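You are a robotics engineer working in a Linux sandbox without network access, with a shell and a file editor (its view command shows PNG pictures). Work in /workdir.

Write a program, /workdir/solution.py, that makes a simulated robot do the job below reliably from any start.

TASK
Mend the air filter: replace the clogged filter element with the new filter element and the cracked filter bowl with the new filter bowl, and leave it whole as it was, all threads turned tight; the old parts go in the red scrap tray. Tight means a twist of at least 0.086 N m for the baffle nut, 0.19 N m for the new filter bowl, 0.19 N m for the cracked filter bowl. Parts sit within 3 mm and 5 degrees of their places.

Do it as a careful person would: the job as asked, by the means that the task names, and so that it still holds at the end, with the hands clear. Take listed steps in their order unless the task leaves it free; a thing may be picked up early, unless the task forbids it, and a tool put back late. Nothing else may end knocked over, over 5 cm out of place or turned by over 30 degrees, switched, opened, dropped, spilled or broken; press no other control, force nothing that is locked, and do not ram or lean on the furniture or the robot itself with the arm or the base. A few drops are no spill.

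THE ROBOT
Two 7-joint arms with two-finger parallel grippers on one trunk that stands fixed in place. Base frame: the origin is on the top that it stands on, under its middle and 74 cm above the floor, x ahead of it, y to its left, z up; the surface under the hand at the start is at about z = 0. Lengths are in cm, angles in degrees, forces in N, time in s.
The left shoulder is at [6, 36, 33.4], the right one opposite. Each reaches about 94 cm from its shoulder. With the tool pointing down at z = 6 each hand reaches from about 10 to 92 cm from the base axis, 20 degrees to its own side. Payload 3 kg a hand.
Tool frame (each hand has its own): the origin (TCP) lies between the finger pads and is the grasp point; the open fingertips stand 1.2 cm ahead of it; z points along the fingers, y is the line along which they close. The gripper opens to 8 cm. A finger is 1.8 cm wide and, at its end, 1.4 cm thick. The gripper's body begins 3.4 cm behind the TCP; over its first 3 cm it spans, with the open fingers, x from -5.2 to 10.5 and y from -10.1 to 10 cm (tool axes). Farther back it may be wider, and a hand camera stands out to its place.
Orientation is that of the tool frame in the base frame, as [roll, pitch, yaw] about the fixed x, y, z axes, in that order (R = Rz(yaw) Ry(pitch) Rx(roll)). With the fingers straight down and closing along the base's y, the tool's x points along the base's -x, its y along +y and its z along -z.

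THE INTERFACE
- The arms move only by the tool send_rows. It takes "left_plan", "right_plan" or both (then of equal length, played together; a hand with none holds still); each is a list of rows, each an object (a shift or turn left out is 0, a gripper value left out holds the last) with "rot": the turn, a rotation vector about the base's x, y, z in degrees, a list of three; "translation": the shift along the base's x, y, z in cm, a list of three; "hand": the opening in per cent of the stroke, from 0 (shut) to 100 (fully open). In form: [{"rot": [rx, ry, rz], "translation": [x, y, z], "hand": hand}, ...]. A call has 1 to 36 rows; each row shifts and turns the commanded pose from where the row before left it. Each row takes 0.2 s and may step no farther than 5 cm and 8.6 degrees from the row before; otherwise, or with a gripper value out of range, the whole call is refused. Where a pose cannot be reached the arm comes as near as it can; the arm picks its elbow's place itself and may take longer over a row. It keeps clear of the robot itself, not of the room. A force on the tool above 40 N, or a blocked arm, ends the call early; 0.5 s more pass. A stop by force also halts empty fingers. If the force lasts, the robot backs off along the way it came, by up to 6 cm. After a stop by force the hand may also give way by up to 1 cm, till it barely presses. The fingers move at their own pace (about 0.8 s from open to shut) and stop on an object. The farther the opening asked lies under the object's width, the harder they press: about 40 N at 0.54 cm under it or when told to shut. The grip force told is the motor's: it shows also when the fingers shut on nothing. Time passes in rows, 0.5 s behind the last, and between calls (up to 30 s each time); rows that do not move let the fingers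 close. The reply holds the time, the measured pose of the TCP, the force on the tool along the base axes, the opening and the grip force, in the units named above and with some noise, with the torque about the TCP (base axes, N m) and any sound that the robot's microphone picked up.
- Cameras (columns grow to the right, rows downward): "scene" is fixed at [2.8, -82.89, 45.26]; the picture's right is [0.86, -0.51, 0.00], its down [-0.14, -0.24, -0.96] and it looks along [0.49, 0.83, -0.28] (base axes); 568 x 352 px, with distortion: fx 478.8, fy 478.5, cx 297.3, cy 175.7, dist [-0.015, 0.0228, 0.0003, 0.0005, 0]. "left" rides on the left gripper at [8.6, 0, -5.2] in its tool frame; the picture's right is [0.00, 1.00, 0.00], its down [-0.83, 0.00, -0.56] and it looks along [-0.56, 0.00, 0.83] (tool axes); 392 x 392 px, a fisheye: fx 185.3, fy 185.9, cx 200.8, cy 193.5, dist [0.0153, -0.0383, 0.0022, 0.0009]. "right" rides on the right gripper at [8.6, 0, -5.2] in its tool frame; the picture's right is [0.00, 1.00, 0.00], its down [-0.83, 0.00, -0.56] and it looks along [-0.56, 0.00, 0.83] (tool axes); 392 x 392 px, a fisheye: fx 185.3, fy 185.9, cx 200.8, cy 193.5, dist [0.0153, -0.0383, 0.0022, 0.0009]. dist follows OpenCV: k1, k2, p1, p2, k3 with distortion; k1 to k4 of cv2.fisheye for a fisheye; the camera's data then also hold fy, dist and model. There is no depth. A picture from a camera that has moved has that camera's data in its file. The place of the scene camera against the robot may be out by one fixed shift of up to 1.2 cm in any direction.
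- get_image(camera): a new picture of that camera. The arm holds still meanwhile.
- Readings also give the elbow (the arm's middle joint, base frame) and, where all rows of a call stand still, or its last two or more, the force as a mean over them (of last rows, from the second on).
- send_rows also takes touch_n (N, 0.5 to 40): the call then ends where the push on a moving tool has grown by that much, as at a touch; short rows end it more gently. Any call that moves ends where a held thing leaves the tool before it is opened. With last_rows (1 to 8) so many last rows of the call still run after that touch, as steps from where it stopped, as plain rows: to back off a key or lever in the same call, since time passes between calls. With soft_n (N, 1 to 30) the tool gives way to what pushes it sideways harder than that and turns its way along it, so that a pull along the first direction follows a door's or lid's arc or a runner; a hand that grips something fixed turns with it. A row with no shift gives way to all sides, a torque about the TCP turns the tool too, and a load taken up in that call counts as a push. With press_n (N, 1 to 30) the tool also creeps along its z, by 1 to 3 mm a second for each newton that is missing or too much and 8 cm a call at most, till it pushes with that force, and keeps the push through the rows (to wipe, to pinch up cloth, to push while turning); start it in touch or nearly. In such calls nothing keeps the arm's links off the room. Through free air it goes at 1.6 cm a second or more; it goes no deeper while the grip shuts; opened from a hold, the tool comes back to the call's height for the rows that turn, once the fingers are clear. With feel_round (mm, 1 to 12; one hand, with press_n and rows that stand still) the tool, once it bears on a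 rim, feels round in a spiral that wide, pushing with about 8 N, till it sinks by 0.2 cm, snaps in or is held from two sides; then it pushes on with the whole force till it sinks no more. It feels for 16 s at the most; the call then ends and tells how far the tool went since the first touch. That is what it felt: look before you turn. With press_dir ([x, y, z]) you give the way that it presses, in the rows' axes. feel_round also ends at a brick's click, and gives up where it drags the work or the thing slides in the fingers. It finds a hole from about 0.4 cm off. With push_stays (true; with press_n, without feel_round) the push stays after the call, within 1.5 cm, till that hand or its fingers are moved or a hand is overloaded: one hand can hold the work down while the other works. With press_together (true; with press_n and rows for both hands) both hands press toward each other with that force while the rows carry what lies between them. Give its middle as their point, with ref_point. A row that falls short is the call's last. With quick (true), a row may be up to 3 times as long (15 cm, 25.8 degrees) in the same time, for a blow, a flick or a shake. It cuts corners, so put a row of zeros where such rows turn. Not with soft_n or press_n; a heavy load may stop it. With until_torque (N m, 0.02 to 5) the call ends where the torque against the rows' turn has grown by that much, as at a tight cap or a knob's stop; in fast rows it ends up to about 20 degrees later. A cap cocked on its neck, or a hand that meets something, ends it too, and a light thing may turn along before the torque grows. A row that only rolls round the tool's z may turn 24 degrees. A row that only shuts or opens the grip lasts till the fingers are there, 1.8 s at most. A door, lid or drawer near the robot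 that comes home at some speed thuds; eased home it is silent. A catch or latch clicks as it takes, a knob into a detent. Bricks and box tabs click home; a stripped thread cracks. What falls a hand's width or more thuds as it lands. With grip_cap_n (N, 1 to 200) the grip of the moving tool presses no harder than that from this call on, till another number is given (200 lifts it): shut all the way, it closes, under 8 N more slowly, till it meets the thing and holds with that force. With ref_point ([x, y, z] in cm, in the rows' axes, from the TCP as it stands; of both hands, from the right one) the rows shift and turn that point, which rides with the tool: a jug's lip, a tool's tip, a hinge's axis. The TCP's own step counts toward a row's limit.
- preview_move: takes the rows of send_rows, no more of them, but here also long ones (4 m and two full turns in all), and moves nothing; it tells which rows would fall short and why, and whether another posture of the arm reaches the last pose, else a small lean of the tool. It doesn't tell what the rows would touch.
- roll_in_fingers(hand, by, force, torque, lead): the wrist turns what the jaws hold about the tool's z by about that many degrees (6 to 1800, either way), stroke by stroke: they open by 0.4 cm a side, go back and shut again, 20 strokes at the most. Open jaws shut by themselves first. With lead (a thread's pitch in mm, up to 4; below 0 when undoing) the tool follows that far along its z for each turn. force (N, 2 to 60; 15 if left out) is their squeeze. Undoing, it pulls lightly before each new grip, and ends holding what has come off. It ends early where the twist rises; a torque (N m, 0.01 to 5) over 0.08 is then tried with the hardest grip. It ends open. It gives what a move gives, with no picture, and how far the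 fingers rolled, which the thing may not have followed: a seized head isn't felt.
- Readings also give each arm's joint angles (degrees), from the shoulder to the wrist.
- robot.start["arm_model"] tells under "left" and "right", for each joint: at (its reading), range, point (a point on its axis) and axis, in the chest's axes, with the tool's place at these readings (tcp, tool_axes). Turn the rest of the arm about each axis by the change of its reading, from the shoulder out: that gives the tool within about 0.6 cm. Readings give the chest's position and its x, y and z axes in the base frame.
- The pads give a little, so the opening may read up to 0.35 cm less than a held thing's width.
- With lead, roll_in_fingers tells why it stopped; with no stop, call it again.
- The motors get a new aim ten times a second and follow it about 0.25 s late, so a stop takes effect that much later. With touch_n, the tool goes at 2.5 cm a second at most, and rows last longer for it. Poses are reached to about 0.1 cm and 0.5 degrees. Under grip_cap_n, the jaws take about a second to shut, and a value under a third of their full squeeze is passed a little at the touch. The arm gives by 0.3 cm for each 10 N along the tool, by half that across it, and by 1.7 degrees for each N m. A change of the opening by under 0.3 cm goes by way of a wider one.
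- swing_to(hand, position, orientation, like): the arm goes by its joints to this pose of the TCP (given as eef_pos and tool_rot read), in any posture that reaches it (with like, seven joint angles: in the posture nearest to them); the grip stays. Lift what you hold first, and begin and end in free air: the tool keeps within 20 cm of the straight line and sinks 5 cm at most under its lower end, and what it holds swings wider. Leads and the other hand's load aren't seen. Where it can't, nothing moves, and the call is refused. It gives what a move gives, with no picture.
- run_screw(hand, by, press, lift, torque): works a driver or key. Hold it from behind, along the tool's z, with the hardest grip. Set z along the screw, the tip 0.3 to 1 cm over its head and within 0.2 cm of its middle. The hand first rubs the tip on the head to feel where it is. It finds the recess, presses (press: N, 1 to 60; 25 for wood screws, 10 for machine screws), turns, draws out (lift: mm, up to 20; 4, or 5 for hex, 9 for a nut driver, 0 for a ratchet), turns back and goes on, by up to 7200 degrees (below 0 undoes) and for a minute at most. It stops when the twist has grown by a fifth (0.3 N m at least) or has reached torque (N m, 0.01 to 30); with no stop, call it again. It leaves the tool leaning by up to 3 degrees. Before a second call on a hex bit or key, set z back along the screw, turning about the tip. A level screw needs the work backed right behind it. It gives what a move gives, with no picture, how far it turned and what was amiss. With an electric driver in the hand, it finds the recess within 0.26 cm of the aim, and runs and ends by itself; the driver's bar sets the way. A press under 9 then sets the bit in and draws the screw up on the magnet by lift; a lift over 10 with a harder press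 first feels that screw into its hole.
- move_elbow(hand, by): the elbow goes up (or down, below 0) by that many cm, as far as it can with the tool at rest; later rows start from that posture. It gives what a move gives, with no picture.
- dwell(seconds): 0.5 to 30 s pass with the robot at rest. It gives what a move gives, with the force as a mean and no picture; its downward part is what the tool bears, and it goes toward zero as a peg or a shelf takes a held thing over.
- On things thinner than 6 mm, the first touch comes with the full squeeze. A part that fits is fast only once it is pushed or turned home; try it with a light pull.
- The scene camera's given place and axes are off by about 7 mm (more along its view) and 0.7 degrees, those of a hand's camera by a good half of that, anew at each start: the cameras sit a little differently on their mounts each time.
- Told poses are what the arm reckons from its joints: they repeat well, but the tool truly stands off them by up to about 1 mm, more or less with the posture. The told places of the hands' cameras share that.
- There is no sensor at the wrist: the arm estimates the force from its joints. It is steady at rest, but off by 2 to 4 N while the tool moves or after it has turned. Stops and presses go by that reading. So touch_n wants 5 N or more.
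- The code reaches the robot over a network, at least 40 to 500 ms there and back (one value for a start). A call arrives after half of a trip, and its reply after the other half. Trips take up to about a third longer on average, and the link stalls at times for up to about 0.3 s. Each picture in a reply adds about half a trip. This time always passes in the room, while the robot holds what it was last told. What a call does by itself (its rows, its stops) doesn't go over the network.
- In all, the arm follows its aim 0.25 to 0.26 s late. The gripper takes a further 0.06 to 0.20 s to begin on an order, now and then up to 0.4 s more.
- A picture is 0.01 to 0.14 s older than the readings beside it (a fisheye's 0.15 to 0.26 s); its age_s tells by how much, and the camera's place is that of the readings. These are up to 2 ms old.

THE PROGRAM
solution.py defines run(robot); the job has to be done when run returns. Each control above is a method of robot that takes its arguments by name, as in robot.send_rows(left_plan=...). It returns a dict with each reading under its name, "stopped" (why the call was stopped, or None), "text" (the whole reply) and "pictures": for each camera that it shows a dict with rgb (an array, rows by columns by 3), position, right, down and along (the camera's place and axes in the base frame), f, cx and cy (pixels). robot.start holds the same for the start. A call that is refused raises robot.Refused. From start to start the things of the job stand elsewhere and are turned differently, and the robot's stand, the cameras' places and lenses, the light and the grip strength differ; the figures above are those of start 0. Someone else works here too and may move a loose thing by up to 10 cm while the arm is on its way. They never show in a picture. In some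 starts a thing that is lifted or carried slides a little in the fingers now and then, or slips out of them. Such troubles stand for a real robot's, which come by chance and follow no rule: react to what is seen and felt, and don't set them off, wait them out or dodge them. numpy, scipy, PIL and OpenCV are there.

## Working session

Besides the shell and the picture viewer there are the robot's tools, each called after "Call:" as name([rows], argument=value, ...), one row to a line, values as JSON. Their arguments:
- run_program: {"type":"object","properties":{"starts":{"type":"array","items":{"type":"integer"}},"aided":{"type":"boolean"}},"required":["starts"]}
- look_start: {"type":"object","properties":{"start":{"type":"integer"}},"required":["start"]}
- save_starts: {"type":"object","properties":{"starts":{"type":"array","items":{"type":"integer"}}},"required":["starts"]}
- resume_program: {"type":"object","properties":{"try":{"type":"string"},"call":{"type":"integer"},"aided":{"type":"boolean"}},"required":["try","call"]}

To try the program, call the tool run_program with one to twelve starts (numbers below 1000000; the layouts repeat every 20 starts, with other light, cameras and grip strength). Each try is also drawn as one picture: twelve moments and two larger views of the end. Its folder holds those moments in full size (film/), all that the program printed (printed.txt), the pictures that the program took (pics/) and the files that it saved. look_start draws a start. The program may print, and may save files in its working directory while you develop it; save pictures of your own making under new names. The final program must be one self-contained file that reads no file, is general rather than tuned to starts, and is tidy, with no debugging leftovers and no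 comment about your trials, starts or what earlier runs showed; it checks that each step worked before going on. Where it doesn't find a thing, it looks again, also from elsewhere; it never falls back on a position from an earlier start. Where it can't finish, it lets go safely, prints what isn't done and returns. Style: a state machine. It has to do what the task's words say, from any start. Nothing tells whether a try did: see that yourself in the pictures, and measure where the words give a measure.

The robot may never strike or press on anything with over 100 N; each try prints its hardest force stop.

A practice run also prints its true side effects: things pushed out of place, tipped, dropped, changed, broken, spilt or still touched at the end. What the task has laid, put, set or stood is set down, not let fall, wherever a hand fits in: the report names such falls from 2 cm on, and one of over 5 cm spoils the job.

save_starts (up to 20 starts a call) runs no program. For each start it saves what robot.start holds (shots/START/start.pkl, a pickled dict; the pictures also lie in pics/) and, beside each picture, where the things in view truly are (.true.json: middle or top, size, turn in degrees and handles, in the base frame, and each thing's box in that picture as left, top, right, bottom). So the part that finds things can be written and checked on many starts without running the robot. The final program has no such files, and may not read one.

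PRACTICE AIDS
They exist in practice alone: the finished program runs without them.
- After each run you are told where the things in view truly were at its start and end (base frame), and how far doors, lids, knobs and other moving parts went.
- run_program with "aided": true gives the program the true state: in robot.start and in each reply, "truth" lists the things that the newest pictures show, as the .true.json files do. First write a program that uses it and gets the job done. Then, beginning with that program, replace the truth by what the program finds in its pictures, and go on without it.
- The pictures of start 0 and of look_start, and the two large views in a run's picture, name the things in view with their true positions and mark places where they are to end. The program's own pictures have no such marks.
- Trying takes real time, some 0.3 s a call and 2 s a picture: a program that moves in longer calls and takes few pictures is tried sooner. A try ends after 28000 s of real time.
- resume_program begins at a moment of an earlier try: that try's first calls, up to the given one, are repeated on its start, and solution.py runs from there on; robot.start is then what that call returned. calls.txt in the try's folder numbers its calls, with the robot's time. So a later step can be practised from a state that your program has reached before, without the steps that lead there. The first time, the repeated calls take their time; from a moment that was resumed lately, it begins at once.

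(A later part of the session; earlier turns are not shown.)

```bash
cd /workdir && cat src/a_head.py src/b_truth.py src/c_room.py src/d_arm.py
```

```text
"""Mends the air filter: new element, new bowl, old parts into the scrap tray.

Lengths are in cm, angles in degrees, forces in N and twists in N m. A pose of a hand is the
array [x, y, z, yaw, tilt]: the fingers point down, the hand is turned by yaw about the
vertical and then leans by tilt about the line along which the fingers close.
"""
from dataclasses import dataclass, field
from enum import Enum, auto
from itertools import product

import cv2
import numpy as np
from scipy.optimize import least_squares
from scipy.spatial.transform import Rotation

UP = np.array([0.0, 0.0, 1.0])


class Trouble(Exception):
    """A step did not work."""


class Dropped(Exception):
    """The held part has left the fingers."""


# ---------------------------------------------------------------------------- the things

@dataclass(frozen=True)
class Shape:
    """A round part. Heights count from its foot, the end that faces the filter."""
    radius: float        # the widest
    height: float
    width: float         # where the fingers hold it
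    grip: float          # height of the grasp point
    opening: float       # of the fingers when they come for it
    squeeze: float
    seat: float          # height of the foot above the table when it is home on the filter
    clear: float         # the same where it has come clear of the filter
    pitch: float = 0.0
    thread: float = 0.0  # how far above the seat the thread takes hold
    tight: float = 0.0


BOWL = Shape(radius=2.2, height=8.6, width=4.4, grip=5.75, opening=7.0, squeeze=22, seat=9.0,
             clear=16.4, pitch=0.2, thread=0.55, tight=0.19)
NUT = Shape(radius=1.65, height=1.6, width=2.15, grip=1.7, opening=4.6, squeeze=22, seat=13.6,
            clear=15.8, pitch=0.1, thread=0.62, tight=0.086)
ELEMENT = Shape(radius=1.3, height=3.2, width=2.6, grip=2.4, opening=5.2, squeeze=15, seat=10.4,
                clear=15.7)

TRAY_INSIDE = np.array([7.1, 6.1])   # half sides
TRAY_WALL, TRAY_RIM, TRAY_FLOOR = 0.4, 2.5, 0.4
LEAFLET_HALF_WIDTH, LEAFLET_DEPTH, LEAFLET_HEIGHT, LEAFLET_LEAN = 21.0, 19.3, 26.5, 13.4
HOUSING_RADIUS, HOUSING_TOP = 4.6, 9.6


class Place(Enum):
    FILTER = auto()
    TABLE = auto()
    TRAY = auto()
    HAND = auto()
    UNKNOWN = auto()


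@dataclass(eq=False)
class Part:
    name: str
    shape: Shape
    place: Place
    foot: np.ndarray = None
    axis: np.ndarray = field(default_factory=UP.copy)

    @property
    def upright(self):
        return self.axis[2] > 0.9

    @property
    def middle(self):
        return self.foot + self.axis * self.shape.height / 2


def heading(yaw):
    """The level unit vector at this angle from the base's x."""
    return np.array([np.cos(np.radians(yaw)), np.sin(np.radians(yaw)), 0.0])


def to_local(points, flat):
    """Points in the axes of a thing that stands at flat = [x, y, yaw]."""
    axes = np.array([heading(flat[2]), heading(flat[2] + 90), UP])
    return (points - [flat[0], flat[1], 0.0]) @ axes.T


def from_local(points, flat):
    axes = np.array([heading(flat[2]), heading(flat[2] + 90), UP])
    return np.asarray(points) @ axes + [flat[0], flat[1], 0.0]


def make_pose(point, yaw, tilt=0.0):
    return np.array([*point, yaw, tilt], float)


def raised(pose, by):
    return pose + [0, 0, by, 0, 0]


def at_height(pose, z):
    return raised(pose, z - pose[2])


def tool_frame(poses):
    """The orientation of the tool at one pose or at each of many."""
    poses = np.asarray(poses)
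    angles = np.stack([poses[..., 3], 180.0 - poses[..., 4]], -1)
    return Rotation.from_euler('ZY', angles, degrees=True)


class Eyes:
    """stand-in: uses the truth"""
    def __init__(self, robot, room):
        self.robot, self.room = robot, room
    def snap(self, arm, tag, part=None):
        self.robot.tag = tag + (' ' + part.name if part else '')
        r = self.robot.get_image(camera=arm.side)
        return {t['name']: t for t in r['truth']}
    def update(self, T, arm):
        room, moved = self.room, False
        for p in room.parts:
            t = T.get(p.name) or (T.get('old filter element') if p is room.old_element else None)
            if t and p.place in (Place.TABLE, Place.TRAY, Place.UNKNOWN):
                foot = np.array([*t['centre'][:2], t['foot_top_z'][0]])
                if p.foot is not None and np.linalg.norm(foot - p.foot) > 0.5:
                    print('### MOVED', p.name, p.foot, foot); moved = True
                p.foot = foot
                if p.place == Place.UNKNOWN: p.place = Place.TABLE
        if room.filter is None and room.old_bowl.name in T:
            room.filter = np.array(T[room.old_bowl.name]['centre'][:2]) + [0.1, -0.1]
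        t = T.get('red scrap tray')
        if t:
            tray = np.array([*t.get('top', t.get('centre'))[:2], t['yaw']])
            if room.tray is not None and np.abs(tray - room.tray).max() > 0.8:
                print('### MOVED tray', room.tray, tray); moved = True
            room.tray = tray
        t = T.get('leaflet')
        if t:
            yaw = t['yaw'] + 90
            room.leaflet = np.array([*(np.array(t['centre']) - heading(yaw) * 9.65)[:2], yaw])
        return moved
    def survey(self, arm): self.update(self.snap(arm, 'survey'), arm)
    def look_again(self, arm, part): self.update(self.snap(arm, 'look', part), arm)
    def note_held(self, arm, part): self.snap(arm, 'held', part)
    def changed(self, arm, part): return self.update(self.snap(arm, 'put', part), arm)
    def find_tray(self, arm): pass
    def search(self, arm, part): self.snap(arm, 'search', part)


# ---------------------------------------------------------------------------- keeping clear

def grid(xs, ys, zs, radius=0.0):
    return np.array([[x, y, z, radius] for x, y, z in product(xs, ys, zs)])


HAND_BODY = np.vstack([
    grid(np.linspace(-5.2, 3.5, 7), np.linspace(-10.1, 10.1, 14), [-3.4]),
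    grid([-5.2, 3.5], np.linspace(-10.1, 10.1, 9), [-6.5, -10.0]),
    grid(np.linspace(5.0, 10.8, 5), [-2.5, 0.0, 2.5], [-3.4, -8.0]),
    grid([0.0], [0.0], [-14.0, -18.0, -22.0], radius=6.0)])
WRIST_BEHIND, WRIST_OFFSET, WRIST_RADIUS = 20.7, 8.8, 6.5


def hand_balls(poses, opening, shoulder):
    """Balls that cover the hand and the wrist at each pose: their middles and their radii."""
    inner = opening / 2
    balls = np.vstack([HAND_BODY] + [
        grid([-0.9, 0.9], [side * inner, side * (inner + thick)], [z])
        for side in (-1, 1) for z, thick in ((1.2, 1.4), (-0.8, 1.9), (-2.4, 2.8))])
    frames = tool_frame(poses).as_matrix()
    middles = poses[:, None, :3] + np.einsum('nij,kj->nki', frames, balls[:, :3])
    wrist = poses[:, :3] - WRIST_BEHIND * frames[:, :, 2]
    inward = (shoulder - wrist) * [1, 1, 0]
    wrist = wrist + WRIST_OFFSET * inward / np.linalg.norm(inward, axis=1, keepdims=True)
    return np.concatenate([middles, wrist[:, None]], 1), np.append(balls[:, 3], WRIST_RADIUS)


def prism_gap(side, above):
    return np.hypot(np.maximum(side, 0), np.maximum(above, 0)) + np.minimum(np.maximum(side, above), 0)


def post_gap(points, middle, radius, top):
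    side = np.hypot(points[..., 0] - middle[0], points[..., 1] - middle[1]) - radius
    return prism_gap(side, points[..., 2] - top)


class Room:
    """What stands on the table, as far as it is known."""

    def __init__(self):
        self.old_bowl = Part('cracked filter bowl', BOWL, Place.FILTER)
        self.nut = Part('baffle nut', NUT, Place.FILTER)
        self.old_element = Part('clogged filter element', ELEMENT, Place.FILTER)
        self.new_element = Part('new filter element', ELEMENT, Place.UNKNOWN)
        self.new_bowl = Part('new filter bowl', BOWL, Place.UNKNOWN)
        self.parts = [self.old_bowl, self.nut, self.old_element, self.new_element, self.new_bowl]
        self.filter = None   # [x, y] of its axis
        self.tray = None     # [x, y, yaw] of its middle and long side
        self.leaflet = None  # [x, y, yaw] of the middle of its front edge, facing inward

    def seat(self, shape):
        return np.array([*self.filter, shape.seat])

    def gaps(self, points, but=None):
        """The distance from each point to the nearest thing other than the given part."""
        gaps = [post_gap(points, (0, 0), 4.3, 10.0), post_gap(points, (0, 0), 1.7, 200.0)]
        gaps += [post_gap(points, (6, y), 7.0, 40.0) for y in (-36, 36)]
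        if self.filter is not None:
            gaps += [post_gap(points, self.filter, HOUSING_RADIUS, HOUSING_TOP),
                     post_gap(points, self.filter, 6.5, 0.6)]
            if but is None or but.place != Place.FILTER:
                top = max([NUT.seat + NUT.height] + [part.shape.seat + part.shape.height
                                                     for part in self.parts if part.place == Place.FILTER])
                gaps.append(post_gap(points, self.filter, BOWL.radius, top))
        for part in self.parts:
            if part is not but and part.place in (Place.TABLE, Place.TRAY):
                radius, top = part.shape.radius, part.middle[2] + part.shape.height / 2
                if not part.upright:
                    radius, top = np.hypot(radius, part.shape.height / 2), part.middle[2] + radius
                gaps.append(post_gap(points, part.middle, radius, top))
        if self.tray is not None:
            outside = (np.abs(to_local(points, self.tray)[..., :2]) - TRAY_INSIDE).max(-1)
            gaps.append(prism_gap(np.abs(outside - TRAY_WALL / 2) - TRAY_WALL / 2, points[..., 2] - TRAY_RIM))
        if self.leaflet is not None:
            depth, across, z = np.moveaxis(to_local(points, self.leaflet), -1, 0)
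            face = (z * LEAFLET_LEAN - depth * LEAFLET_HEIGHT) / np.hypot(LEAFLET_LEAN, LEAFLET_HEIGHT)
            profile = np.max([face, z - LEAFLET_HEIGHT, depth - LEAFLET_DEPTH], 0)
            gaps.append(prism_gap(np.abs(across) - LEAFLET_HALF_WIDTH, profile))
        return np.min(gaps, 0)

    def clearance(self, poses, opening, shoulder, but=None, load=None):
        """How far the hand, with the part it carries, stays from all else at each pose."""
        poses = np.atleast_2d(poses)
        middles, radii = hand_balls(poses, opening, shoulder)
        gaps = (self.gaps(middles, but) - radii).min(1)
        gaps = np.minimum(gaps, 3 * middles[:, :len(HAND_BODY), 2].min(1))
        if load is not None:
            shape = load.shape
            rim = np.array([heading(yaw) * shape.radius - UP * shape.grip for yaw in range(0, 360, 45)])
            gaps = np.minimum(gaps, self.gaps(poses[:, None, :3] + rim, load).min(1))
        return gaps


# ---------------------------------------------------------------------------- moving

STILL = {}
FULL_OPENING = 8.0
ROLL_TURN, ROLL_SHIFT = 23.0, 0.02   # the most for a row that rolls about the fingers


def fingers(opening):
    return {'hand': float(np.clip(100 * opening / FULL_OPENING, 0, 100))}


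def between(start, goal, count):
    return start + np.linspace(0, 1, count + 1)[1:, None] * (goal - start)


class Arm:
    """One arm. It keeps track of the pose that it has been told to take."""

    def __init__(self, robot, side):
        self.robot, self.side = robot, side
        self.sign = 1 if side == 'left' else -1
        self.shoulder = np.array([6.0, 36.0 * self.sign, 33.4])
        self.easy_yaw = -90.0 * self.sign
        self.yaws = self.easy_yaw + np.arange(-135, 136, 15)
        self.reading = robot.start
        self.opening = FULL_OPENING
        self.aim = np.zeros(5)
        self.adopt_reading()

    def read(self, name):
        return self.reading[f'{self.side}_{name}']

    @property
    def position(self):
        return np.array(self.read('eef_pos'), float)

    @property
    def orientation(self):
        return Rotation.from_euler('xyz', self.read('tool_rot'), degrees=True)

    def adopt_reading(self):
        """Takes the measured pose as the one aimed at, as the robot does after a stop."""
        self.frame = self.orientation
        axes = self.frame.as_matrix()
        yaw = np.degrees(np.arctan2(-axes[0, 1], axes[1, 1]))
        yaw = self.aim[3] + (yaw - self.aim[3] + 180) % 360 - 180
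        self.aim = make_pose(self.position, yaw, np.degrees(np.arctan2(-axes[2, 0], -axes[2, 2])))

    def rows(self, steps, stride, swing):
        """The rows for these steps (poses, or rows given as they are), each with the aim after it."""
        rows, aim, frame = [], self.aim, self.frame
        for step in steps:
            if isinstance(step, dict):
                rows.append((step, aim, frame))
                continue
            shift, turn = np.linalg.norm((step - aim)[:3]), np.hypot(*(step - aim)[3:])
            count = max(shift / stride, turn / swing)
            if abs(step[4]) + abs(aim[4]) < 0.5:
                count = min(count, max(shift / ROLL_SHIFT, turn / ROLL_TURN))
            for pose in between(aim, step, max(int(np.ceil(count - 0.01)), 1)):
                translation = np.round((pose - aim)[:3], 2)
                rot = np.round((tool_frame(pose) * frame.inv()).as_rotvec(degrees=True), 2)
                aim = make_pose(aim[:3] + translation, *pose[3:])
                frame = Rotation.from_rotvec(rot, degrees=True) * frame
                rows.append(({'translation': translation.tolist(), 'rot': rot.tolist()}, aim, frame))
        return rows

    def reaches(self, path):
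        plan = [row for row, _, _ in self.rows(path, stride=100, swing=60)]
        try:
            return 'every row is in reach' in self.robot.preview_move(**{f'{self.side}_plan': plan})
        except self.robot.Refused:
            return False

    def move(self, *steps, stride=4.0, **options):
        """Goes through the steps. Tells whether it came to their end."""
        rows = self.rows(steps, stride, swing=7.5)
        for first in range(0, len(rows), 36):
            batch = rows[first:first + 36]
            self.reading = self.robot.send_rows(**{f'{self.side}_plan': [row for row, _, _ in batch]}, **options)
            _, aim, frame = batch[-1]
            if self.reading['stopped'] or any('out of reach' in key for key in self.reading):
                straight_down = np.abs((aim - self.aim)[[0, 1, 3, 4]]).max() < 0.02
                if straight_down and 'touch_n' in options and 'changed' in str(self.reading['stopped']):
                    self.aim = at_height(self.aim, self.position[2])
                else:
                    self.adopt_reading()
                return False
            self.aim, self.frame = aim, frame
        return True

    def trim(self):
        """In free air: corrects the aim by a share of what the measured place is off it."""
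        self.aim = self.aim + [*(0.35 * (self.position - self.aim[:3])), 0, 0]

    def open(self, opening):
        self.opening = opening
        self.move(fingers(opening))

    def shut(self, squeeze):
        """Shuts the fingers and gives the width of what they hold."""
        self.move(fingers(0), STILL, grip_cap_n=squeeze)
        return self.read('width')

    def lower(self, z, gently_from=0.8, touch=8.0):
        """Goes straight down, feeling its way. Tells whether it got there untouched."""
        for goal, stride in ((z + gently_from, 0.5), (z, 0.15)):
            if self.aim[2] > goal + 0.02 and not self.move(at_height(self.aim, goal), stride=stride, touch_n=touch):
                return False
        return True
```

```bash
cd /workdir && cat src/e_job.py src/z_dev.py build_aided.sh tmp/show.sh tmp/mont.py
```

```text
# ---------------------------------------------------------------------------- the job

HUB = np.array([28.0, 0.0])
HOVER = 7.0


class State(Enum):
    SURVEY = auto()
    FEEL_AXIS = auto()
    NEXT_PART = auto()
    UNSCREW = auto()
    SCRAP = auto()
    SET_ASIDE = auto()
    FETCH = auto()
    SEAT = auto()
    SCREW_ON = auto()
    SEARCH = auto()
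    INSPECT = auto()
    GIVE_UP = auto()
    DONE = auto()


class Job:
    def __init__(self, robot):
        self.robot = robot
        self.room = room = Room()
        self.arms = {side: Arm(robot, side) for side in ('left', 'right')}
        self.arm = self.arms['right']
        self.eyes = Eyes(robot, room)
        self.held = None
        self.part = None
        self.stroke = None
        self.agenda = [(State.UNSCREW, room.old_bowl), (State.SCRAP, room.old_bowl),
                       (State.UNSCREW, room.nut), (State.SET_ASIDE, room.nut),
                       (State.SCRAP, room.old_element), (State.SEAT, room.new_element),
                       (State.SCREW_ON, room.nut), (State.SCREW_ON, room.new_bowl)]

    # ------------------------------------------------------------------------ ways

    def clearance(self, poses, opening, but=None, load=None):
        return self.room.clearance(poses, opening, self.arm.shoulder, but, load)

    def ways(self, start, goal, opening, load):
        """Ways up, across and down that keep clear of things: the straight one, then one by the hub."""
        for by_hub in (False, True):
            for z in np.arange(max(start[2], goal[2]), 42.0, 2.0):
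                across = [at_height(start, z), at_height(goal, z)]
                if by_hub:
                    across.insert(1, make_pose([*HUB, z], (start[3] + goal[3]) / 2))
                poses = np.vstack([between(a, b, int(np.abs((b - a) / [2, 2, 2, 10, 10]).max()) + 1)
                                   for a, b in zip(across, across[1:])])
                gaps = self.clearance(np.vstack([across[0], poses, goal]), opening, load=load)
                if gaps[:-1].min() > np.clip(min(gaps[0], gaps[-1]) - 0.1, 1.0, 2.0):
                    yield [pose for pose, last in zip(across + [goal], [start] + across)
                           if np.abs(pose - last).max() > 0.01]
                    break

    def way_to(self, goal, onward=(), opening=None):
        """A way to the goal that the arm can go, and go on from through the onward poses."""
        opening = self.arm.opening if opening is None else opening
        for way in self.ways(self.arm.aim, goal, opening, self.held):
            if not way + list(onward) or self.arm.reaches(way + list(onward)):
                return way
        return None

    def go(self, way):
        arrived = self.arm.move(*way) if way else True
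        self.check_held()
        if not arrived:
            raise Trouble('the arm was stopped on its way')
        self.arm.trim()

    def travel(self, goal):
        way = self.way_to(goal)
        if way is None:
            raise Trouble('there is no way for the arm')
        self.go(way)

    def ranked(self, poses, opening, but=None, load=None, extra=0.0):
        """Those of the poses at which the hand fits in, the most comfortable first."""
        poses = np.array(poses)
        gaps = self.clearance(poses, opening, but, load)
        wrists = poses[:, :3] - WRIST_BEHIND * tool_frame(poses).as_matrix()[:, :, 2]
        reach = np.linalg.norm((wrists - self.arm.shoulder)[:, :2], axis=1)
        off_mast = np.linalg.norm(wrists[:, :2], axis=1)
        cost = (np.abs(poses[:, 4]) / 8 + 2 * np.maximum(2.5 - gaps, 0) + np.maximum(31 - reach, 0)
                + np.maximum(14 - off_mast, 0) / 4 + np.abs(poses[:, 3] - self.arm.easy_yaw) / 90 + extra)
        return [poses[k] for k in np.argsort(cost) if gaps[k] > 0.4 and 26.5 < reach[k] < 82]

    def grasps(self, part, tilts=(0, -15, 15, -30, 30, -45)):
        point = part.foot + UP * part.shape.grip
        poses = [make_pose(point, yaw, tilt) for yaw in self.arm.yaws for tilt in tilts]
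        return self.ranked(poses, part.shape.opening, but=part)

    def hover(self, pose, part):
        if part.place == Place.FILTER:
            return at_height(pose, max(part.shape.clear + part.shape.grip, pose[2] + 4))
        return raised(pose, HOVER)

    def tray_poses(self, part, tilt):
        shape = part.shape
        room_left = TRAY_INSIDE - shape.radius - 1.3
        spots = [room_left * [u, v] for u in (-1, -0.5, 0, 0.5, 1) for v in (-1, -0.5, 0, 0.5, 1)]
        if shape is BOWL:
            spots = [spot for spot in spots if abs(spot[0]) == room_left[0]]
        points = from_local([[*spot, TRAY_FLOOR + shape.grip] for spot in spots], self.room.tray)
        poses = np.array([make_pose(point, yaw, tilt) for point in points for yaw in self.arm.yaws])
        extra = np.abs(poses[:, 3] - self.arm.aim[3]) / 200
        return self.ranked(poses, shape.width + 1.2, but=part, load=part, extra=extra)

    def free_poses(self, part, tilt):
        """Poses that set the part down on open table, where the hand can then turn about it."""
        shape, room = part.shape, self.room
        spots = np.array(list(product(np.arange(14.0, 52, 2), np.arange(-24.0, 30, 2), [0.0])))
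        reach = np.linalg.norm((spots - self.arm.shoulder)[:, :2], axis=1)
        usable = (reach > 32) & (reach < 70) & (np.linalg.norm(spots, axis=1) > 18)
        usable &= room.gaps(spots, part) > 4.5
        usable &= (np.abs(to_local(spots, room.tray)[:, :2]) - TRAY_INSIDE).max(1) > 4.5
        spots = spots[usable]
        turns = self.arm.easy_yaw + np.arange(-90, 91, 30)
        poses = np.array([make_pose(spot + UP * shape.grip, yaw) for spot in spots for yaw in turns])
        gaps = self.clearance(poses, shape.opening, but=part).reshape(len(spots), -1)
        quarter = np.max([gaps[:, k:k + 4].min(1) for k in range(4)], 0)
        cost = (-np.minimum(quarter, 3) - 0.3 * np.clip(gaps.min(1), 0, 3)
                - 0.2 * np.minimum(room.gaps(spots, part), 9)
                + np.linalg.norm(spots[:, :2] - room.filter, axis=1) / 15)
        for spot in spots[np.argsort(cost)[:8]]:
            poses = np.array([make_pose(spot + UP * shape.grip, yaw, tilt) for yaw in self.arm.yaws])
            extra = np.abs(poses[:, 3] - self.arm.aim[3]) / 200
            yield from self.ranked(poses, shape.opening, but=part, load=part, extra=extra)[:3]

    # ------------------------------------------------------------------------ handling

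    def check_held(self):
        if self.held and abs(self.arm.read('width') - self.held.shape.width) > 0.45:
            raise Dropped

    def close_on(self, part):
        if abs(self.arm.shut(part.shape.squeeze) - part.shape.width) > 0.3:
            self.arm.open(part.shape.opening)
            return False
        return True

    def take(self, part):
        self.held, part.place = part, Place.HAND
        self.arm.opening = part.shape.width

    def let_go(self, place, opening):
        part, self.held = self.held, None
        part.place, part.foot, part.axis = place, self.arm.aim[:3] - UP * part.shape.grip, UP
        self.arm.open(opening)

    def approach(self, part, choose):
        """Brings the open fingers round the part, at the grasp that choose() gives with its way."""
        arm = self.arm
        for _ in range(5):
            choice = choose()
            if choice is None:
                return False
            grasp, way = choice
            arm.opening = part.shape.opening
            self.go([fingers(arm.opening)] + way)
            if part.place != Place.FILTER:
                before = part.foot
                self.eyes.look_again(arm, part)
                if np.linalg.norm(part.foot - before) > 1.0:
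                    continue
                grasp = grasp + [*(part.foot - before), 0, 0]
                self.go([at_height(grasp, arm.aim[2])])
            if arm.lower(grasp[2], gently_from=0.0):
                return True
            self.go([self.hover(grasp, part)])
        raise Trouble(f'the fingers do not get round the {part.name}')

    def first_reached(self, part, grasps, onward=lambda grasp: [()]):
        for grasp in grasps:
            hover = self.hover(grasp, part)
            for rest in onward(grasp):
                way = self.way_to(hover, [grasp, hover, *rest], part.shape.opening)
                if way is not None:
                    return grasp, way
        return None

    def pick(self, part, choose):
        if not self.approach(part, choose):
            return False
        if not self.close_on(part):
            raise Trouble(f'the fingers missed the {part.name}')
        self.lift(part)
        return True

    def lift(self, part):
        hover = self.hover(self.arm.aim, part)
        self.take(part)
        self.eyes.note_held(self.arm, part)
        self.arm.move(raised(self.arm.aim, 1.0), stride=0.4)
        self.check_held()
        self.go([hover])

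    def put(self, poses, place):
        """Sets the held part down at the first of the poses that the arm reaches."""
        arm, part = self.arm, self.held
        for _ in range(4):
            for count, pose in enumerate(poses()):
                way = self.way_to(raised(pose, 4.0), [pose]) if count < 30 else None
                if way is not None:
                    break
            else:
                return False
            self.go(way)
            if self.eyes.changed(arm, part):
                continue
            if not arm.lower(pose[2] - 0.05):
                self.check_held()
                if arm.aim[2] > pose[2] + 2.0:
                    self.go([raised(pose, 4.0)])
                    continue
            self.let_go(place, part.shape.width + 1.2 if place == Place.TRAY else part.shape.opening)
            self.go([raised(arm.aim, HOVER)])
            self.eyes.look_again(arm, part)
            return True
        raise Trouble(f'the {part.name} cannot be set down')

    def centre(self, part):
        """Squeezes the standing part from two sides in turn, which puts it on the hand's axis; lifts it."""
        arm, turned = self.arm, []

        def choose():
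            grasps = self.grasps(part, tilts=(0,))
            yaws = {grasp[3] for grasp in grasps}
            for grasp in grasps[:14]:
                turns = [turn for turn in (90, -90)
                         if all(grasp[3] + turn * k / 6 in yaws for k in range(7))]
                for turn in sorted(turns, key=lambda turn: abs(grasp[3] + turn - arm.easy_yaw)):
                    second = grasp + [0, 0, 0, turn, 0]
                    way = self.way_to(raised(grasp, HOVER), [grasp, second, raised(second, HOVER)], part.shape.opening)
                    if way is not None:
                        turned[:] = [turn]
                        return grasp, way
            return None

        if not self.approach(part, choose):
            return False
        if not self.close_on(part):
            raise Trouble(f'the fingers missed the {part.name}')
        arm.move(fingers(part.shape.opening), arm.aim + [0, 0, 0, turned[0], 0])
        if not self.close_on(part):
            raise Trouble(f'the fingers missed the {part.name}')
        self.lift(part)
        return True

    def follows_pull(self):
        """Pulls lightly at what the fingers hold; a part on its thread stays where it is."""
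        arm = self.arm
        height, force = arm.position[2], arm.read('force')[2]
        arm.move(at_height(arm.aim, height + 0.38), STILL)
        return arm.position[2] - height > 0.2 and force - arm.read('force')[2] < 4.0

    def over_filter(self, shape, foot, yaw):
        return make_pose([*self.room.filter, foot + shape.grip], yaw)

    # ------------------------------------------------------------------------ states

    def survey(self):
        left, right = self.arms['left'], self.arms['right']
        left.move(at_height(left.aim, 48), make_pose([38, 40, 55], 0), make_pose([30, 42, 75], 0))
        right.move(at_height(right.aim, 38), make_pose([27, 0, 36], 0))
        right.trim()
        self.eyes.survey(right)
        for point in ([32, 18, 34], [36, -14, 34]):
            self.go([make_pose(point, 0)])
            self.eyes.survey(right)
        return State.FEEL_AXIS

    def feel_axis(self):
        arm, room, bowl = self.arm, self.room, self.room.old_bowl
        easy = arm.easy_yaw
        for span, shift in product((180, 135, 90), (0, 45, -45, 75, -75)):
            low, high = easy + shift - span / 2, easy + shift + span / 2
            sweep = [self.over_filter(ELEMENT, ELEMENT.seat + 1, yaw) for yaw in np.linspace(low, high, 13)]
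            if self.clearance(sweep, BOWL.opening, but=bowl).min() > 1.0:
                way = self.way_to(self.over_filter(BOWL, BOWL.clear, high), [sweep[-1], sweep[0]])
                if way is not None:
                    break
        else:
            raise Trouble('the hand cannot turn about the filter')
        self.stroke = low, high
        self.go(way)
        for yaw in (high, (low + high) / 2, low):
            self.go([self.over_filter(BOWL, BOWL.clear, yaw)])
            self.eyes.look_again(arm, bowl)
        self.go([self.over_filter(BOWL, BOWL.clear, low + 90)])
        if not arm.lower(BOWL.seat + BOWL.grip, gently_from=0.0):
            raise Trouble('the fingers do not get round the old bowl')
        for yaw in (low + 90, low, low + 90, low):
            arm.move(fingers(6.0), self.over_filter(BOWL, BOWL.seat, arm.aim[3]), self.over_filter(BOWL, BOWL.seat, yaw))
            if not self.close_on(bowl):
                raise Trouble('the fingers missed the old bowl')
            closing = heading(yaw + 90)[:2]
            room.filter = room.filter + closing * (closing @ (arm.position[:2] - room.filter))
        arm.open(6.0)
        return State.NEXT_PART

    def next_part(self):
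        if not self.agenda:
            return State.INSPECT
        state, self.part = self.agenda[0]
        return state

    def step_done(self):
        self.agenda.pop(0)
        return State.NEXT_PART

    def unscrew(self):
        arm, part, shape = self.arm, self.part, self.part.shape
        low, high = self.stroke
        lead, slack = shape.pitch * (high - low) / 360, shape.width + 1.2
        start = self.over_filter(shape, shape.seat, low)
        if np.abs(arm.aim - start)[:3].max() > 0.5:
            part.foot = self.room.seat(shape)
            self.go([fingers(slack)])
            arm.opening = slack
            self.travel(self.hover(start, part))
            self.eyes.look_again(arm, part)
            if not arm.lower(start[2]):
                raise Trouble(f'the fingers do not get round the {part.name}')
        for count in range(int(1.6 * shape.thread / lead) + 1):
            foot = shape.seat + min(count * lead, shape.thread)
            end = self.over_filter(shape, foot + lead, high)
            back = [self.over_filter(shape, foot, arm.aim[3]), fingers(slack)] if count else []
            arm.move(*back, self.over_filter(shape, foot, low), fingers(0), end,
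                     grip_cap_n=30 if count else 36)
            if abs(arm.read('width') - shape.width) > 0.3:
                raise Trouble(f'the fingers missed the {part.name}')
            if (count + 1) * lead > 0.65 * shape.thread and self.follows_pull():
                part.foot = arm.position - UP * shape.grip
                return self.step_done()
        raise Trouble(f'the {part.name} does not come off')

    def scrap(self):
        arm, part = self.arm, self.part
        self.eyes.find_tray(arm)
        if part.place == Place.FILTER and abs(arm.read('width') - part.shape.width) < 0.3:
            hover = self.hover(arm.aim, part)
            if any(arm.reaches([hover, at_height(pose, hover[2]), pose]) for pose in self.tray_poses(part, 0)[:6]):
                self.lift(part)
            else:
                arm.open(part.shape.opening)
                part.foot = self.room.seat(part.shape) + UP * part.shape.thread
                self.go([hover])
        elif part.place == Place.FILTER:
            part.foot = self.room.seat(part.shape)
        if not self.held:
            targets = {}

            def onward(grasp):
                if grasp[4] not in targets:
                    targets[grasp[4]] = self.tray_poses(part, grasp[4])[:6]
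                return [[at_height(pose, 22), pose] for pose in targets[grasp[4]]]

            def choose():
                grasps = self.grasps(part)
                tilts = list(dict.fromkeys(grasp[4] for grasp in grasps))
                return self.first_reached(part, [[g for g in grasps if g[4] == tilt][k] for k in range(1) for tilt in tilts], onward)

            if not self.pick(part, choose):
                raise Trouble(f'the {part.name} cannot be brought to the tray')
        if not self.put(lambda: self.tray_poses(part, arm.aim[4]), Place.TRAY):
            raise Trouble(f'the {part.name} cannot be brought to the tray')
        return self.step_done()

    def set_aside(self):
        part = self.part
        self.lift(part)
        if not self.put(lambda: self.free_poses(part, 0), Place.TABLE):
            raise Trouble(f'there is no room for the {part.name}')
        return self.step_done()

    def fetch(self):
        part = self.part
        if not self.centre(part):
            if not self.pick(part, lambda: self.first_reached(part, self.grasps(part)[:60])):
                raise Trouble(f'the {part.name} is out of reach')
            if not self.put(lambda: self.free_poses(part, self.arm.aim[4]), Place.TABLE):
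                raise Trouble(f'there is no room for the {part.name}')
            return State.FETCH
        return State.NEXT_PART

    def seat(self):
        arm, part, shape = self.arm, self.part, self.part.shape
        if not self.held:
            return State.FETCH
        self.travel(self.over_filter(shape, shape.clear, np.clip(arm.aim[3], *self.stroke)))
        self.eyes.note_held(arm, part)
        arm.lower(shape.seat + shape.grip - 0.05, gently_from=1.2)
        self.check_held()
        self.eyes.note_held(arm, part)
        self.let_go(Place.FILTER, shape.opening)
        self.go([self.hover(arm.aim, part)])
        self.eyes.look_again(arm, part)
        return self.step_done()

    def screw_on(self):
        arm, part, shape = self.arm, self.part, self.part.shape
        if not self.held:
            return State.FETCH
        low, high = self.stroke
        lead, slack = shape.pitch * (high - low) / 360, shape.width + 1.2
        self.travel(self.over_filter(shape, shape.clear, high))
        self.eyes.note_held(arm, part)
        arm.lower(shape.seat + shape.thread + shape.grip - 0.15, gently_from=1.0)
        self.check_held()
        self.eyes.note_held(arm, part)
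        self.held, part.place = None, Place.FILTER
        for count in range(int((shape.thread / shape.pitch - 0.4) * 360 / (high - low))):
            foot = shape.seat + max(shape.thread - count * lead, 0)
            press = 0.12 if count < 1 else 0.0
            end = self.over_filter(shape, max(foot - lead - press, shape.seat), low)
            back = [fingers(slack), self.over_filter(shape, foot, high), fingers(0)] if count else []
            arm.move(*back, self.over_filter(shape, foot - press, high), end, grip_cap_n=shape.squeeze)
            if count < 1:
                print('free?', self.follows_pull())
                arm.move(self.over_filter(shape, foot - lead, low))
        self.tighten(part)
        self.go([self.hover(arm.aim, part)])
        self.eyes.look_again(arm, part)
        return self.step_done()

    def search(self):
        part, self.held = self.held, None
        self.arm.open(part.shape.opening)
        self.go([raised(self.arm.aim, 5)])
        self.eyes.search(self.arm, part)
        return State.GIVE_UP

    def inspect(self):
        self.travel(make_pose([27, 0, 36], 0))
        self.eyes.survey(self.arm)
        return State.DONE

    def give_up(self):
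        print('Not done:', [(s.name, p.name) for s, p in self.agenda])
        return State.DONE

    def run(self):
        state = State.SURVEY
        while state != State.DONE:
            try:
                state = getattr(self, state.name.lower())()
            except Dropped:
                state = State.SEARCH
            except Trouble as trouble:
                print('Trouble:', trouble)
                state = State.GIVE_UP


def run(robot):
    Job(robot).run()


# ---- development wrapper
import pickle as _pickle, time as _time
class _Log:
    def __init__(s, robot):
        s.r = robot; s.start = robot.start; s.Refused = robot.Refused; s.n = 0; s.k = 0; s.tag = ''; s.last = robot.start; s.prev = 0; s.fail = 0; s.side = 'right'
    def __getattr__(s, name):
        def f(**k):
            r = getattr(s.r, name)(**k); s.n += 1
            if name == 'preview_move':
                s.prev += 1
                if 'every row is in reach' not in r:
                    s.fail += 1; s.why = r['text'][-170:].replace('\n', ' ')
                return r
            if s.prev:
                if s.fail: print(f'      previews {s.prev} failed {s.fail}: {s.why}')
                s.prev = s.fail = 0
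            if name == 'get_image':
                h = k['camera']; s.k += 1
                _pickle.dump(dict(pictures=r['pictures'], truth=r.get('truth'), tag=s.tag, reading={a: b for a, b in s.last.items() if a not in ('pictures', 'text', 'arm_model')}), open(f'p{s.k:03d}.pkl', 'wb'))
                print(f'{s.n:4d} PIC p{s.k:03d} {s.tag}', s.truth(r, s.tag))
                return r
            s.last = r
            h = k.get('hand') or ('left' if 'left_plan' in k else 'right' if 'right_plan' in k else s.side); s.side = h
            plan = k.get(h + '_plan', [])
            opts = {a: b for a, b in k.items() if 'plan' not in a}
            extra = {a: b for a, b in r.items() if not a.startswith(('left_', 'right_', 'chest', 'pic', 'text', 'truth', 'time', 'stopped', 'left j', 'right j', 'stops so'))}
            e = r[h + '_tool_rot']
            print(f"{s.n:4d} {r['time']:6.1f} {h[0]} n{len(plan)}", r[h + '_eef_pos'], 'yaw %.0f' % ((e[2] % 360) - 180), 'F', r[h + '_force'], 'Tz', r[h + '_wrist_torque'][2], 'w', r[h + '_width'], r[h + '_finger_force'], opts or '', ('STOP ' + r['stopped']) if r['stopped'] else '', extra or '')
            return r
        return f
    def truth(s, r, tag):
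        out = ''
        for t in r.get('truth') or []:
            if t['name'] in tag:
                out += f" {t['centre']} yaw {t['yaw']} tilt {t['tilt']} z {t['foot_top_z']}"
                if tag.startswith(('held', 'put')):
                    out += ' INHAND %s' % np.round(np.array(t['centre']) - s.last[s.side + '_eef_pos'], 2)
        return out
def _trace(name):
    f = getattr(Job, name)
    def g(self, *a, **k):
        print('==', name, self.part.name if self.part else '', 'cpu %.0f' % _time.process_time())
        return f(self, *a, **k)
    setattr(Job, name, g)
for _s in State:
    if _s not in (State.DONE, State.NEXT_PART): _trace(_s.name.lower())
_t0 = Arm.trim
def _trim(self):
    print('       off', np.round(self.position - self.aim[:3], 2)); _t0(self)
Arm.trim = _trim
def _tighten(self, part):
    arm, shape = self.arm, part.shape
    low, high = self.stroke
    slack = shape.width + 1.2
    T = 0.15 if shape is NUT else 0.3
    def yaw():
        print('      TRUE', [(t['centre'], t['yaw']) for t in arm.reading.get('truth', []) if t['name'] == part.name], arm.read('tool_rot'))
    z = shape.seat + 0.02
    arm.move(fingers(slack), self.over_filter(shape, z + 0.04, high))
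    self.eyes.look_again(arm, part)
    if int(self.robot.start['left_eef_pos'][0] * 100) % 2:
        print('METHOD until')
        hits = 0
        for k in range(9):
            arm.move(fingers(slack), self.over_filter(shape, z, high - 30), self.over_filter(shape, z, high - 36), fingers(0), grip_cap_n=30)
            yaw()
            y0 = arm.aim[3]
            steps = [self.over_filter(shape, z, y0 - 5 * j) for j in range(1, 19 if not hits else 6)]
            ok = arm.move(*steps, until_torque=T)
            print('      turned', y0 - arm.aim[3]); yaw()
            arm.open(slack)
            hits += not ok
            if hits >= 3: break
    else:
        print('METHOD roll')
        arm.move(self.over_filter(shape, z + 0.04, high - 60))
        for k in range(2):
            arm.reading = self.robot.roll_in_fingers(hand=arm.side, by=400, force=22, torque=T, lead=shape.pitch * 10)
            arm.adopt_reading(); yaw()
        arm.move(fingers(slack), self.over_filter(shape, z, high - 60))
    print('EXTRA')
    for cap in (22, 30, 60):
        arm.move(self.over_filter(shape, z, high - 60), fingers(0), grip_cap_n=cap)
        arm.move(*[self.over_filter(shape, z, high - 60 - 4 * j) for j in range(1, 7 if shape is NUT else 4)])
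        yaw(); arm.open(slack); yaw()
Job.tighten = _tighten
def run(robot):
    np.set_printoptions(precision=2, suppress=True)
    Job(_Log(robot)).run()
cd /workdir; cat src/a_head.py src/b_truth.py src/c_room.py src/d_arm.py src/e_job.py src/z_dev.py > solution.py
cut -c1-${2:-170} $1/printed.txt | sed "s/{'grip_cap_n': /cap/; s/{'touch_n': 8.0}/T/; s/STOP stopped in row.*changed.*/TOUCH/" | awk '{printf "%s%s", ($1=="off"?" ":"\n"), $0}' | sed 's/  */ /g; s/,//g'
import sys,pickle,cv2,numpy as np
# usage: mont.py out scale cols files...
out=sys.argv[1]; sc=float(sys.argv[2]); cols=int(sys.argv[3])
ims=[]
for f in sys.argv[4:]:
    if f.endswith('.pkl'):
        d=pickle.load(open(f,'rb')); d=d.get('pictures',{'x':d}); im=list(d.values())[0]['rgb'][:,:,::-1].copy()
    else: im=cv2.imread(f)
    im=cv2.resize(im,None,fx=sc,fy=sc,interpolation=cv2.INTER_CUBIC)
    cv2.putText(im,f.split('/')[-1][:-4],(3,14),0,0.5,(0,255,255),1)
    ims.append(im)
H=max(i.shape[0] for i in ims); W=max(i.shape[1] for i in ims)
rows=(len(ims)+cols-1)//cols
M=np.zeros((rows*H,cols*W,3),np.uint8)
for k,i in enumerate(ims): M[k//cols*H:k//cols*H+i.shape[0],k%cols*W:k%cols*W+i.shape[1]]=i
cv2.imwrite(out,M)
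```

```bash
cd /workdir && ls runs/018_start1 runs/019_start10 | head -120; grep PIC runs/018_start1/printed.txt | cut -c1-170; python3 tmp/mont.py tmp/a.png 1.0 5 runs/018_start1/p0{01..20}.pkl; python3 tmp/mont.py tmp/b.png 1.0 5 runs/018_start1/p0{21..40}.pkl
```

```text
runs/018_start1:
calls.txt
film
film.png
p001.pkl
p002.pkl
p003.pkl
p004.pkl
p005.pkl
p006.pkl
p007.pkl
p008.pkl
p009.pkl
p010.pkl
p011.pkl
p012.pkl
p013.pkl
p014.pkl
p015.pkl
p016.pkl
p017.pkl
p018.pkl
p019.pkl
p020.pkl
p021.pkl
p022.pkl
p023.pkl
p024.pkl
p025.pkl
p026.pkl
p027.pkl
p028.pkl
p029.pkl
p030.pkl
p031.pkl
p032.pkl
p033.pkl
p034.pkl
p035.pkl
p036.pkl
p037.pkl
p038.pkl
p039.pkl
p040.pkl
pics
printed.txt
solution.py

runs/019_start10:
calls.txt
film
film.png
p001.pkl
p002.pkl
p003.pkl
p004.pkl
p005.pkl
p006.pkl
p007.pkl
p008.pkl
p009.pkl
p010.pkl
p011.pkl
p012.pkl
p013.pkl
p014.pkl
p015.pkl
p016.pkl
p017.pkl
p018.pkl
p019.pkl
p020.pkl
p021.pkl
p022.pkl
p023.pkl
p024.pkl
p025.pkl
p026.pkl
p027.pkl
p028.pkl
p029.pkl
p030.pkl
p031.pkl
p032.pkl
p033.pkl
p034.pkl
p035.pkl
p036.pkl
p037.pkl
p038.pkl
p039.pkl
p040.pkl
p041.pkl
p042.pkl
pics
printed.txt
solution.py
   3 PIC p001 survey 
   5 PIC p002 survey 
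   7 PIC p003 survey 
  11 PIC p004 look cracked filter bowl  [27.0, 21.0, 13.3] yaw -90.0 tilt 0 z [9.0, 17.6]
  13 PIC p005 look cracked filter bowl  [27.0, 21.0, 13.3] yaw -90.0 tilt 0 z [9.0, 17.6]
  15 PIC p006 look cracked filter bowl  [27.0, 21.0, 13.3] yaw -90.0 tilt 0 z [9.0, 17.6]
  35 PIC p007 held cracked filter bowl  [27.0, 21.0, 14.2] yaw 91.0 tilt 0 z [9.9, 18.5] INHAND [-0.04  0.01 -1.42]
  40 PIC p008 put cracked filter bowl  [25.7, -6.5, 8.8] yaw 2.0 tilt 0 z [4.5, 13.1] INHAND [ 0.01 -0.08 -1.4 ]
  45 PIC p009 look cracked filter bowl  [25.7, -6.5, 4.7] yaw 2.0 tilt 0 z [0.4, 9.0]
  49 PIC p010 look baffle nut  [27.0, 21.0, 14.4] yaw -90.0 tilt 0 z [13.6, 15.2]
  70 PIC p011 held baffle nut  [27.0, 21.0, 15.4] yaw 94.0 tilt 0 z [14.6, 16.2] INHAND [-0.07  0.02 -0.91]
  75 PIC p012 put baffle nut  [45.9, -6.0, 4.8] yaw 4.0 tilt 0 z [4.0, 5.6] INHAND [-0.08  0.01 -0.88]
  80 PIC p013 look baffle nut  [45.9, -6.0, 0.8] yaw 4.0 tilt 0 z [0.0, 1.6]
  85 PIC p014 held clogged filter element  [27.0, 21.0, 12.0] yaw -90.0 tilt 0 z [10.4, 13.6] INHAND [-0.02  0.   -0.83]
  90 PIC p015 put clogged filter element  [28.7, -14.5, 6.0] yaw -75.0 tilt 0 z [4.4, 7.6] INHAND [-0.06  0.03 -0.8 ]
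  95 PIC p016 look clogged filter element  [28.7, -14.6, 2.0] yaw -75.0 tilt 0 z [0.4, 3.6]
  98 PIC p017 look new filter element  [27.2, 5.0, 1.6] yaw 61.0 tilt 0 z [0.0, 3.2]
 102 PIC p018 held new filter element  [27.2, 5.0, 1.6] yaw 61.0 tilt 0 z [0.0, 3.2] INHAND [ 0.02 -0.04 -0.81]
 107 PIC p019 put new filter element  [44.0, -16.1, 5.6] yaw 106.0 tilt 0 z [4.0, 7.2] INHAND [-0.01 -0.09 -0.84]
 112 PIC p020 look new filter element  [44.0, -16.0, 1.6] yaw 106.0 tilt 0 z [0.0, 3.2]
 115 PIC p021 look new filter element  [44.0, -16.0, 1.6] yaw 106.0 tilt 0 z [0.0, 3.2]
 121 PIC p022 held new filter element  [44.0, -16.0, 1.6] yaw 106.0 tilt 0 z [0.0, 3.2] INHAND [-0.06  0.03 -0.81]
 126 PIC p023 held new filter element  [27.0, 21.1, 17.3] yaw 106.0 tilt 0 z [15.7, 18.9] INHAND [-0.03  0.03 -0.79]
 129 PIC p024 held new filter element  [27.0, 21.0, 12.0] yaw 106.0 tilt 0 z [10.4, 13.6] INHAND [-0.07 -0.02 -0.79]
 132 PIC p025 look new filter element  [27.0, 21.0, 12.0] yaw 106.0 tilt 0 z [10.4, 13.6]
 135 PIC p026 look baffle nut  [45.9, -6.0, 0.8] yaw 4.0 tilt 0 z [0.0, 1.6]
 141 PIC p027 held baffle nut  [46.0, -6.0, 0.8] yaw 4.0 tilt 0 z [0.0, 1.6] INHAND [ 0.08 -0.01 -0.87]
 146 PIC p028 held baffle nut  [27.1, 21.0, 16.6] yaw 4.0 tilt 0 z [15.8, 17.4] INHAND [ 0.03 -0.01 -0.9 ]
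 149 PIC p029 held baffle nut  [27.0, 21.1, 15.3] yaw 4.0 tilt 0 z [14.5, 16.1] INHAND [-0.04  0.05 -0.83]
 219 PIC p030 look baffle nut  [27.0, 21.0, 14.4] yaw -23.0 tilt 0 z [13.6, 15.2]
 222 PIC p031 look new filter bowl  [36.5, 12.4, 4.3] yaw -98.0 tilt 0 z [0.0, 8.6]
 226 PIC p032 held new filter bowl  [36.5, 12.4, 4.3] yaw -98.0 tilt 0 z [0.0, 8.6] INHAND [ 0.    0.04 -1.45]
 231 PIC p033 put new filter bowl  [38.0, 6.0, 8.3] yaw -143.0 tilt 0 z [4.0, 12.6] INHAND [-0.03  0.05 -1.47]
 236 PIC p034 look new filter bowl  [38.0, 6.1, 4.3] yaw -143.0 tilt 0 z [0.0, 8.6]
 239 PIC p035 look new filter bowl  [38.0, 6.1, 4.3] yaw -143.0 tilt 0 z [0.0, 8.6]
 245 PIC p036 held new filter bowl  [38.0, 6.1, 4.3] yaw -143.0 tilt 0 z [0.0, 8.6] INHAND [-0.02  0.01 -1.46]
 250 PIC p037 held new filter bowl  [27.0, 21.1, 20.6] yaw -143.0 tilt 0 z [16.3, 24.9] INHAND [-0.02  0.07 -1.53]
 253 PIC p038 held new filter bowl  [27.0, 21.0, 13.8] yaw -142.0 tilt 0 z [9.5, 18.1] INHAND [-0.02  0.02 -1.49]
 295 PIC p039 look new filter bowl  [27.0, 21.0, 13.3] yaw 37.0 tilt 0 z [9.0, 17.6]
 298 PIC p040 survey 
```

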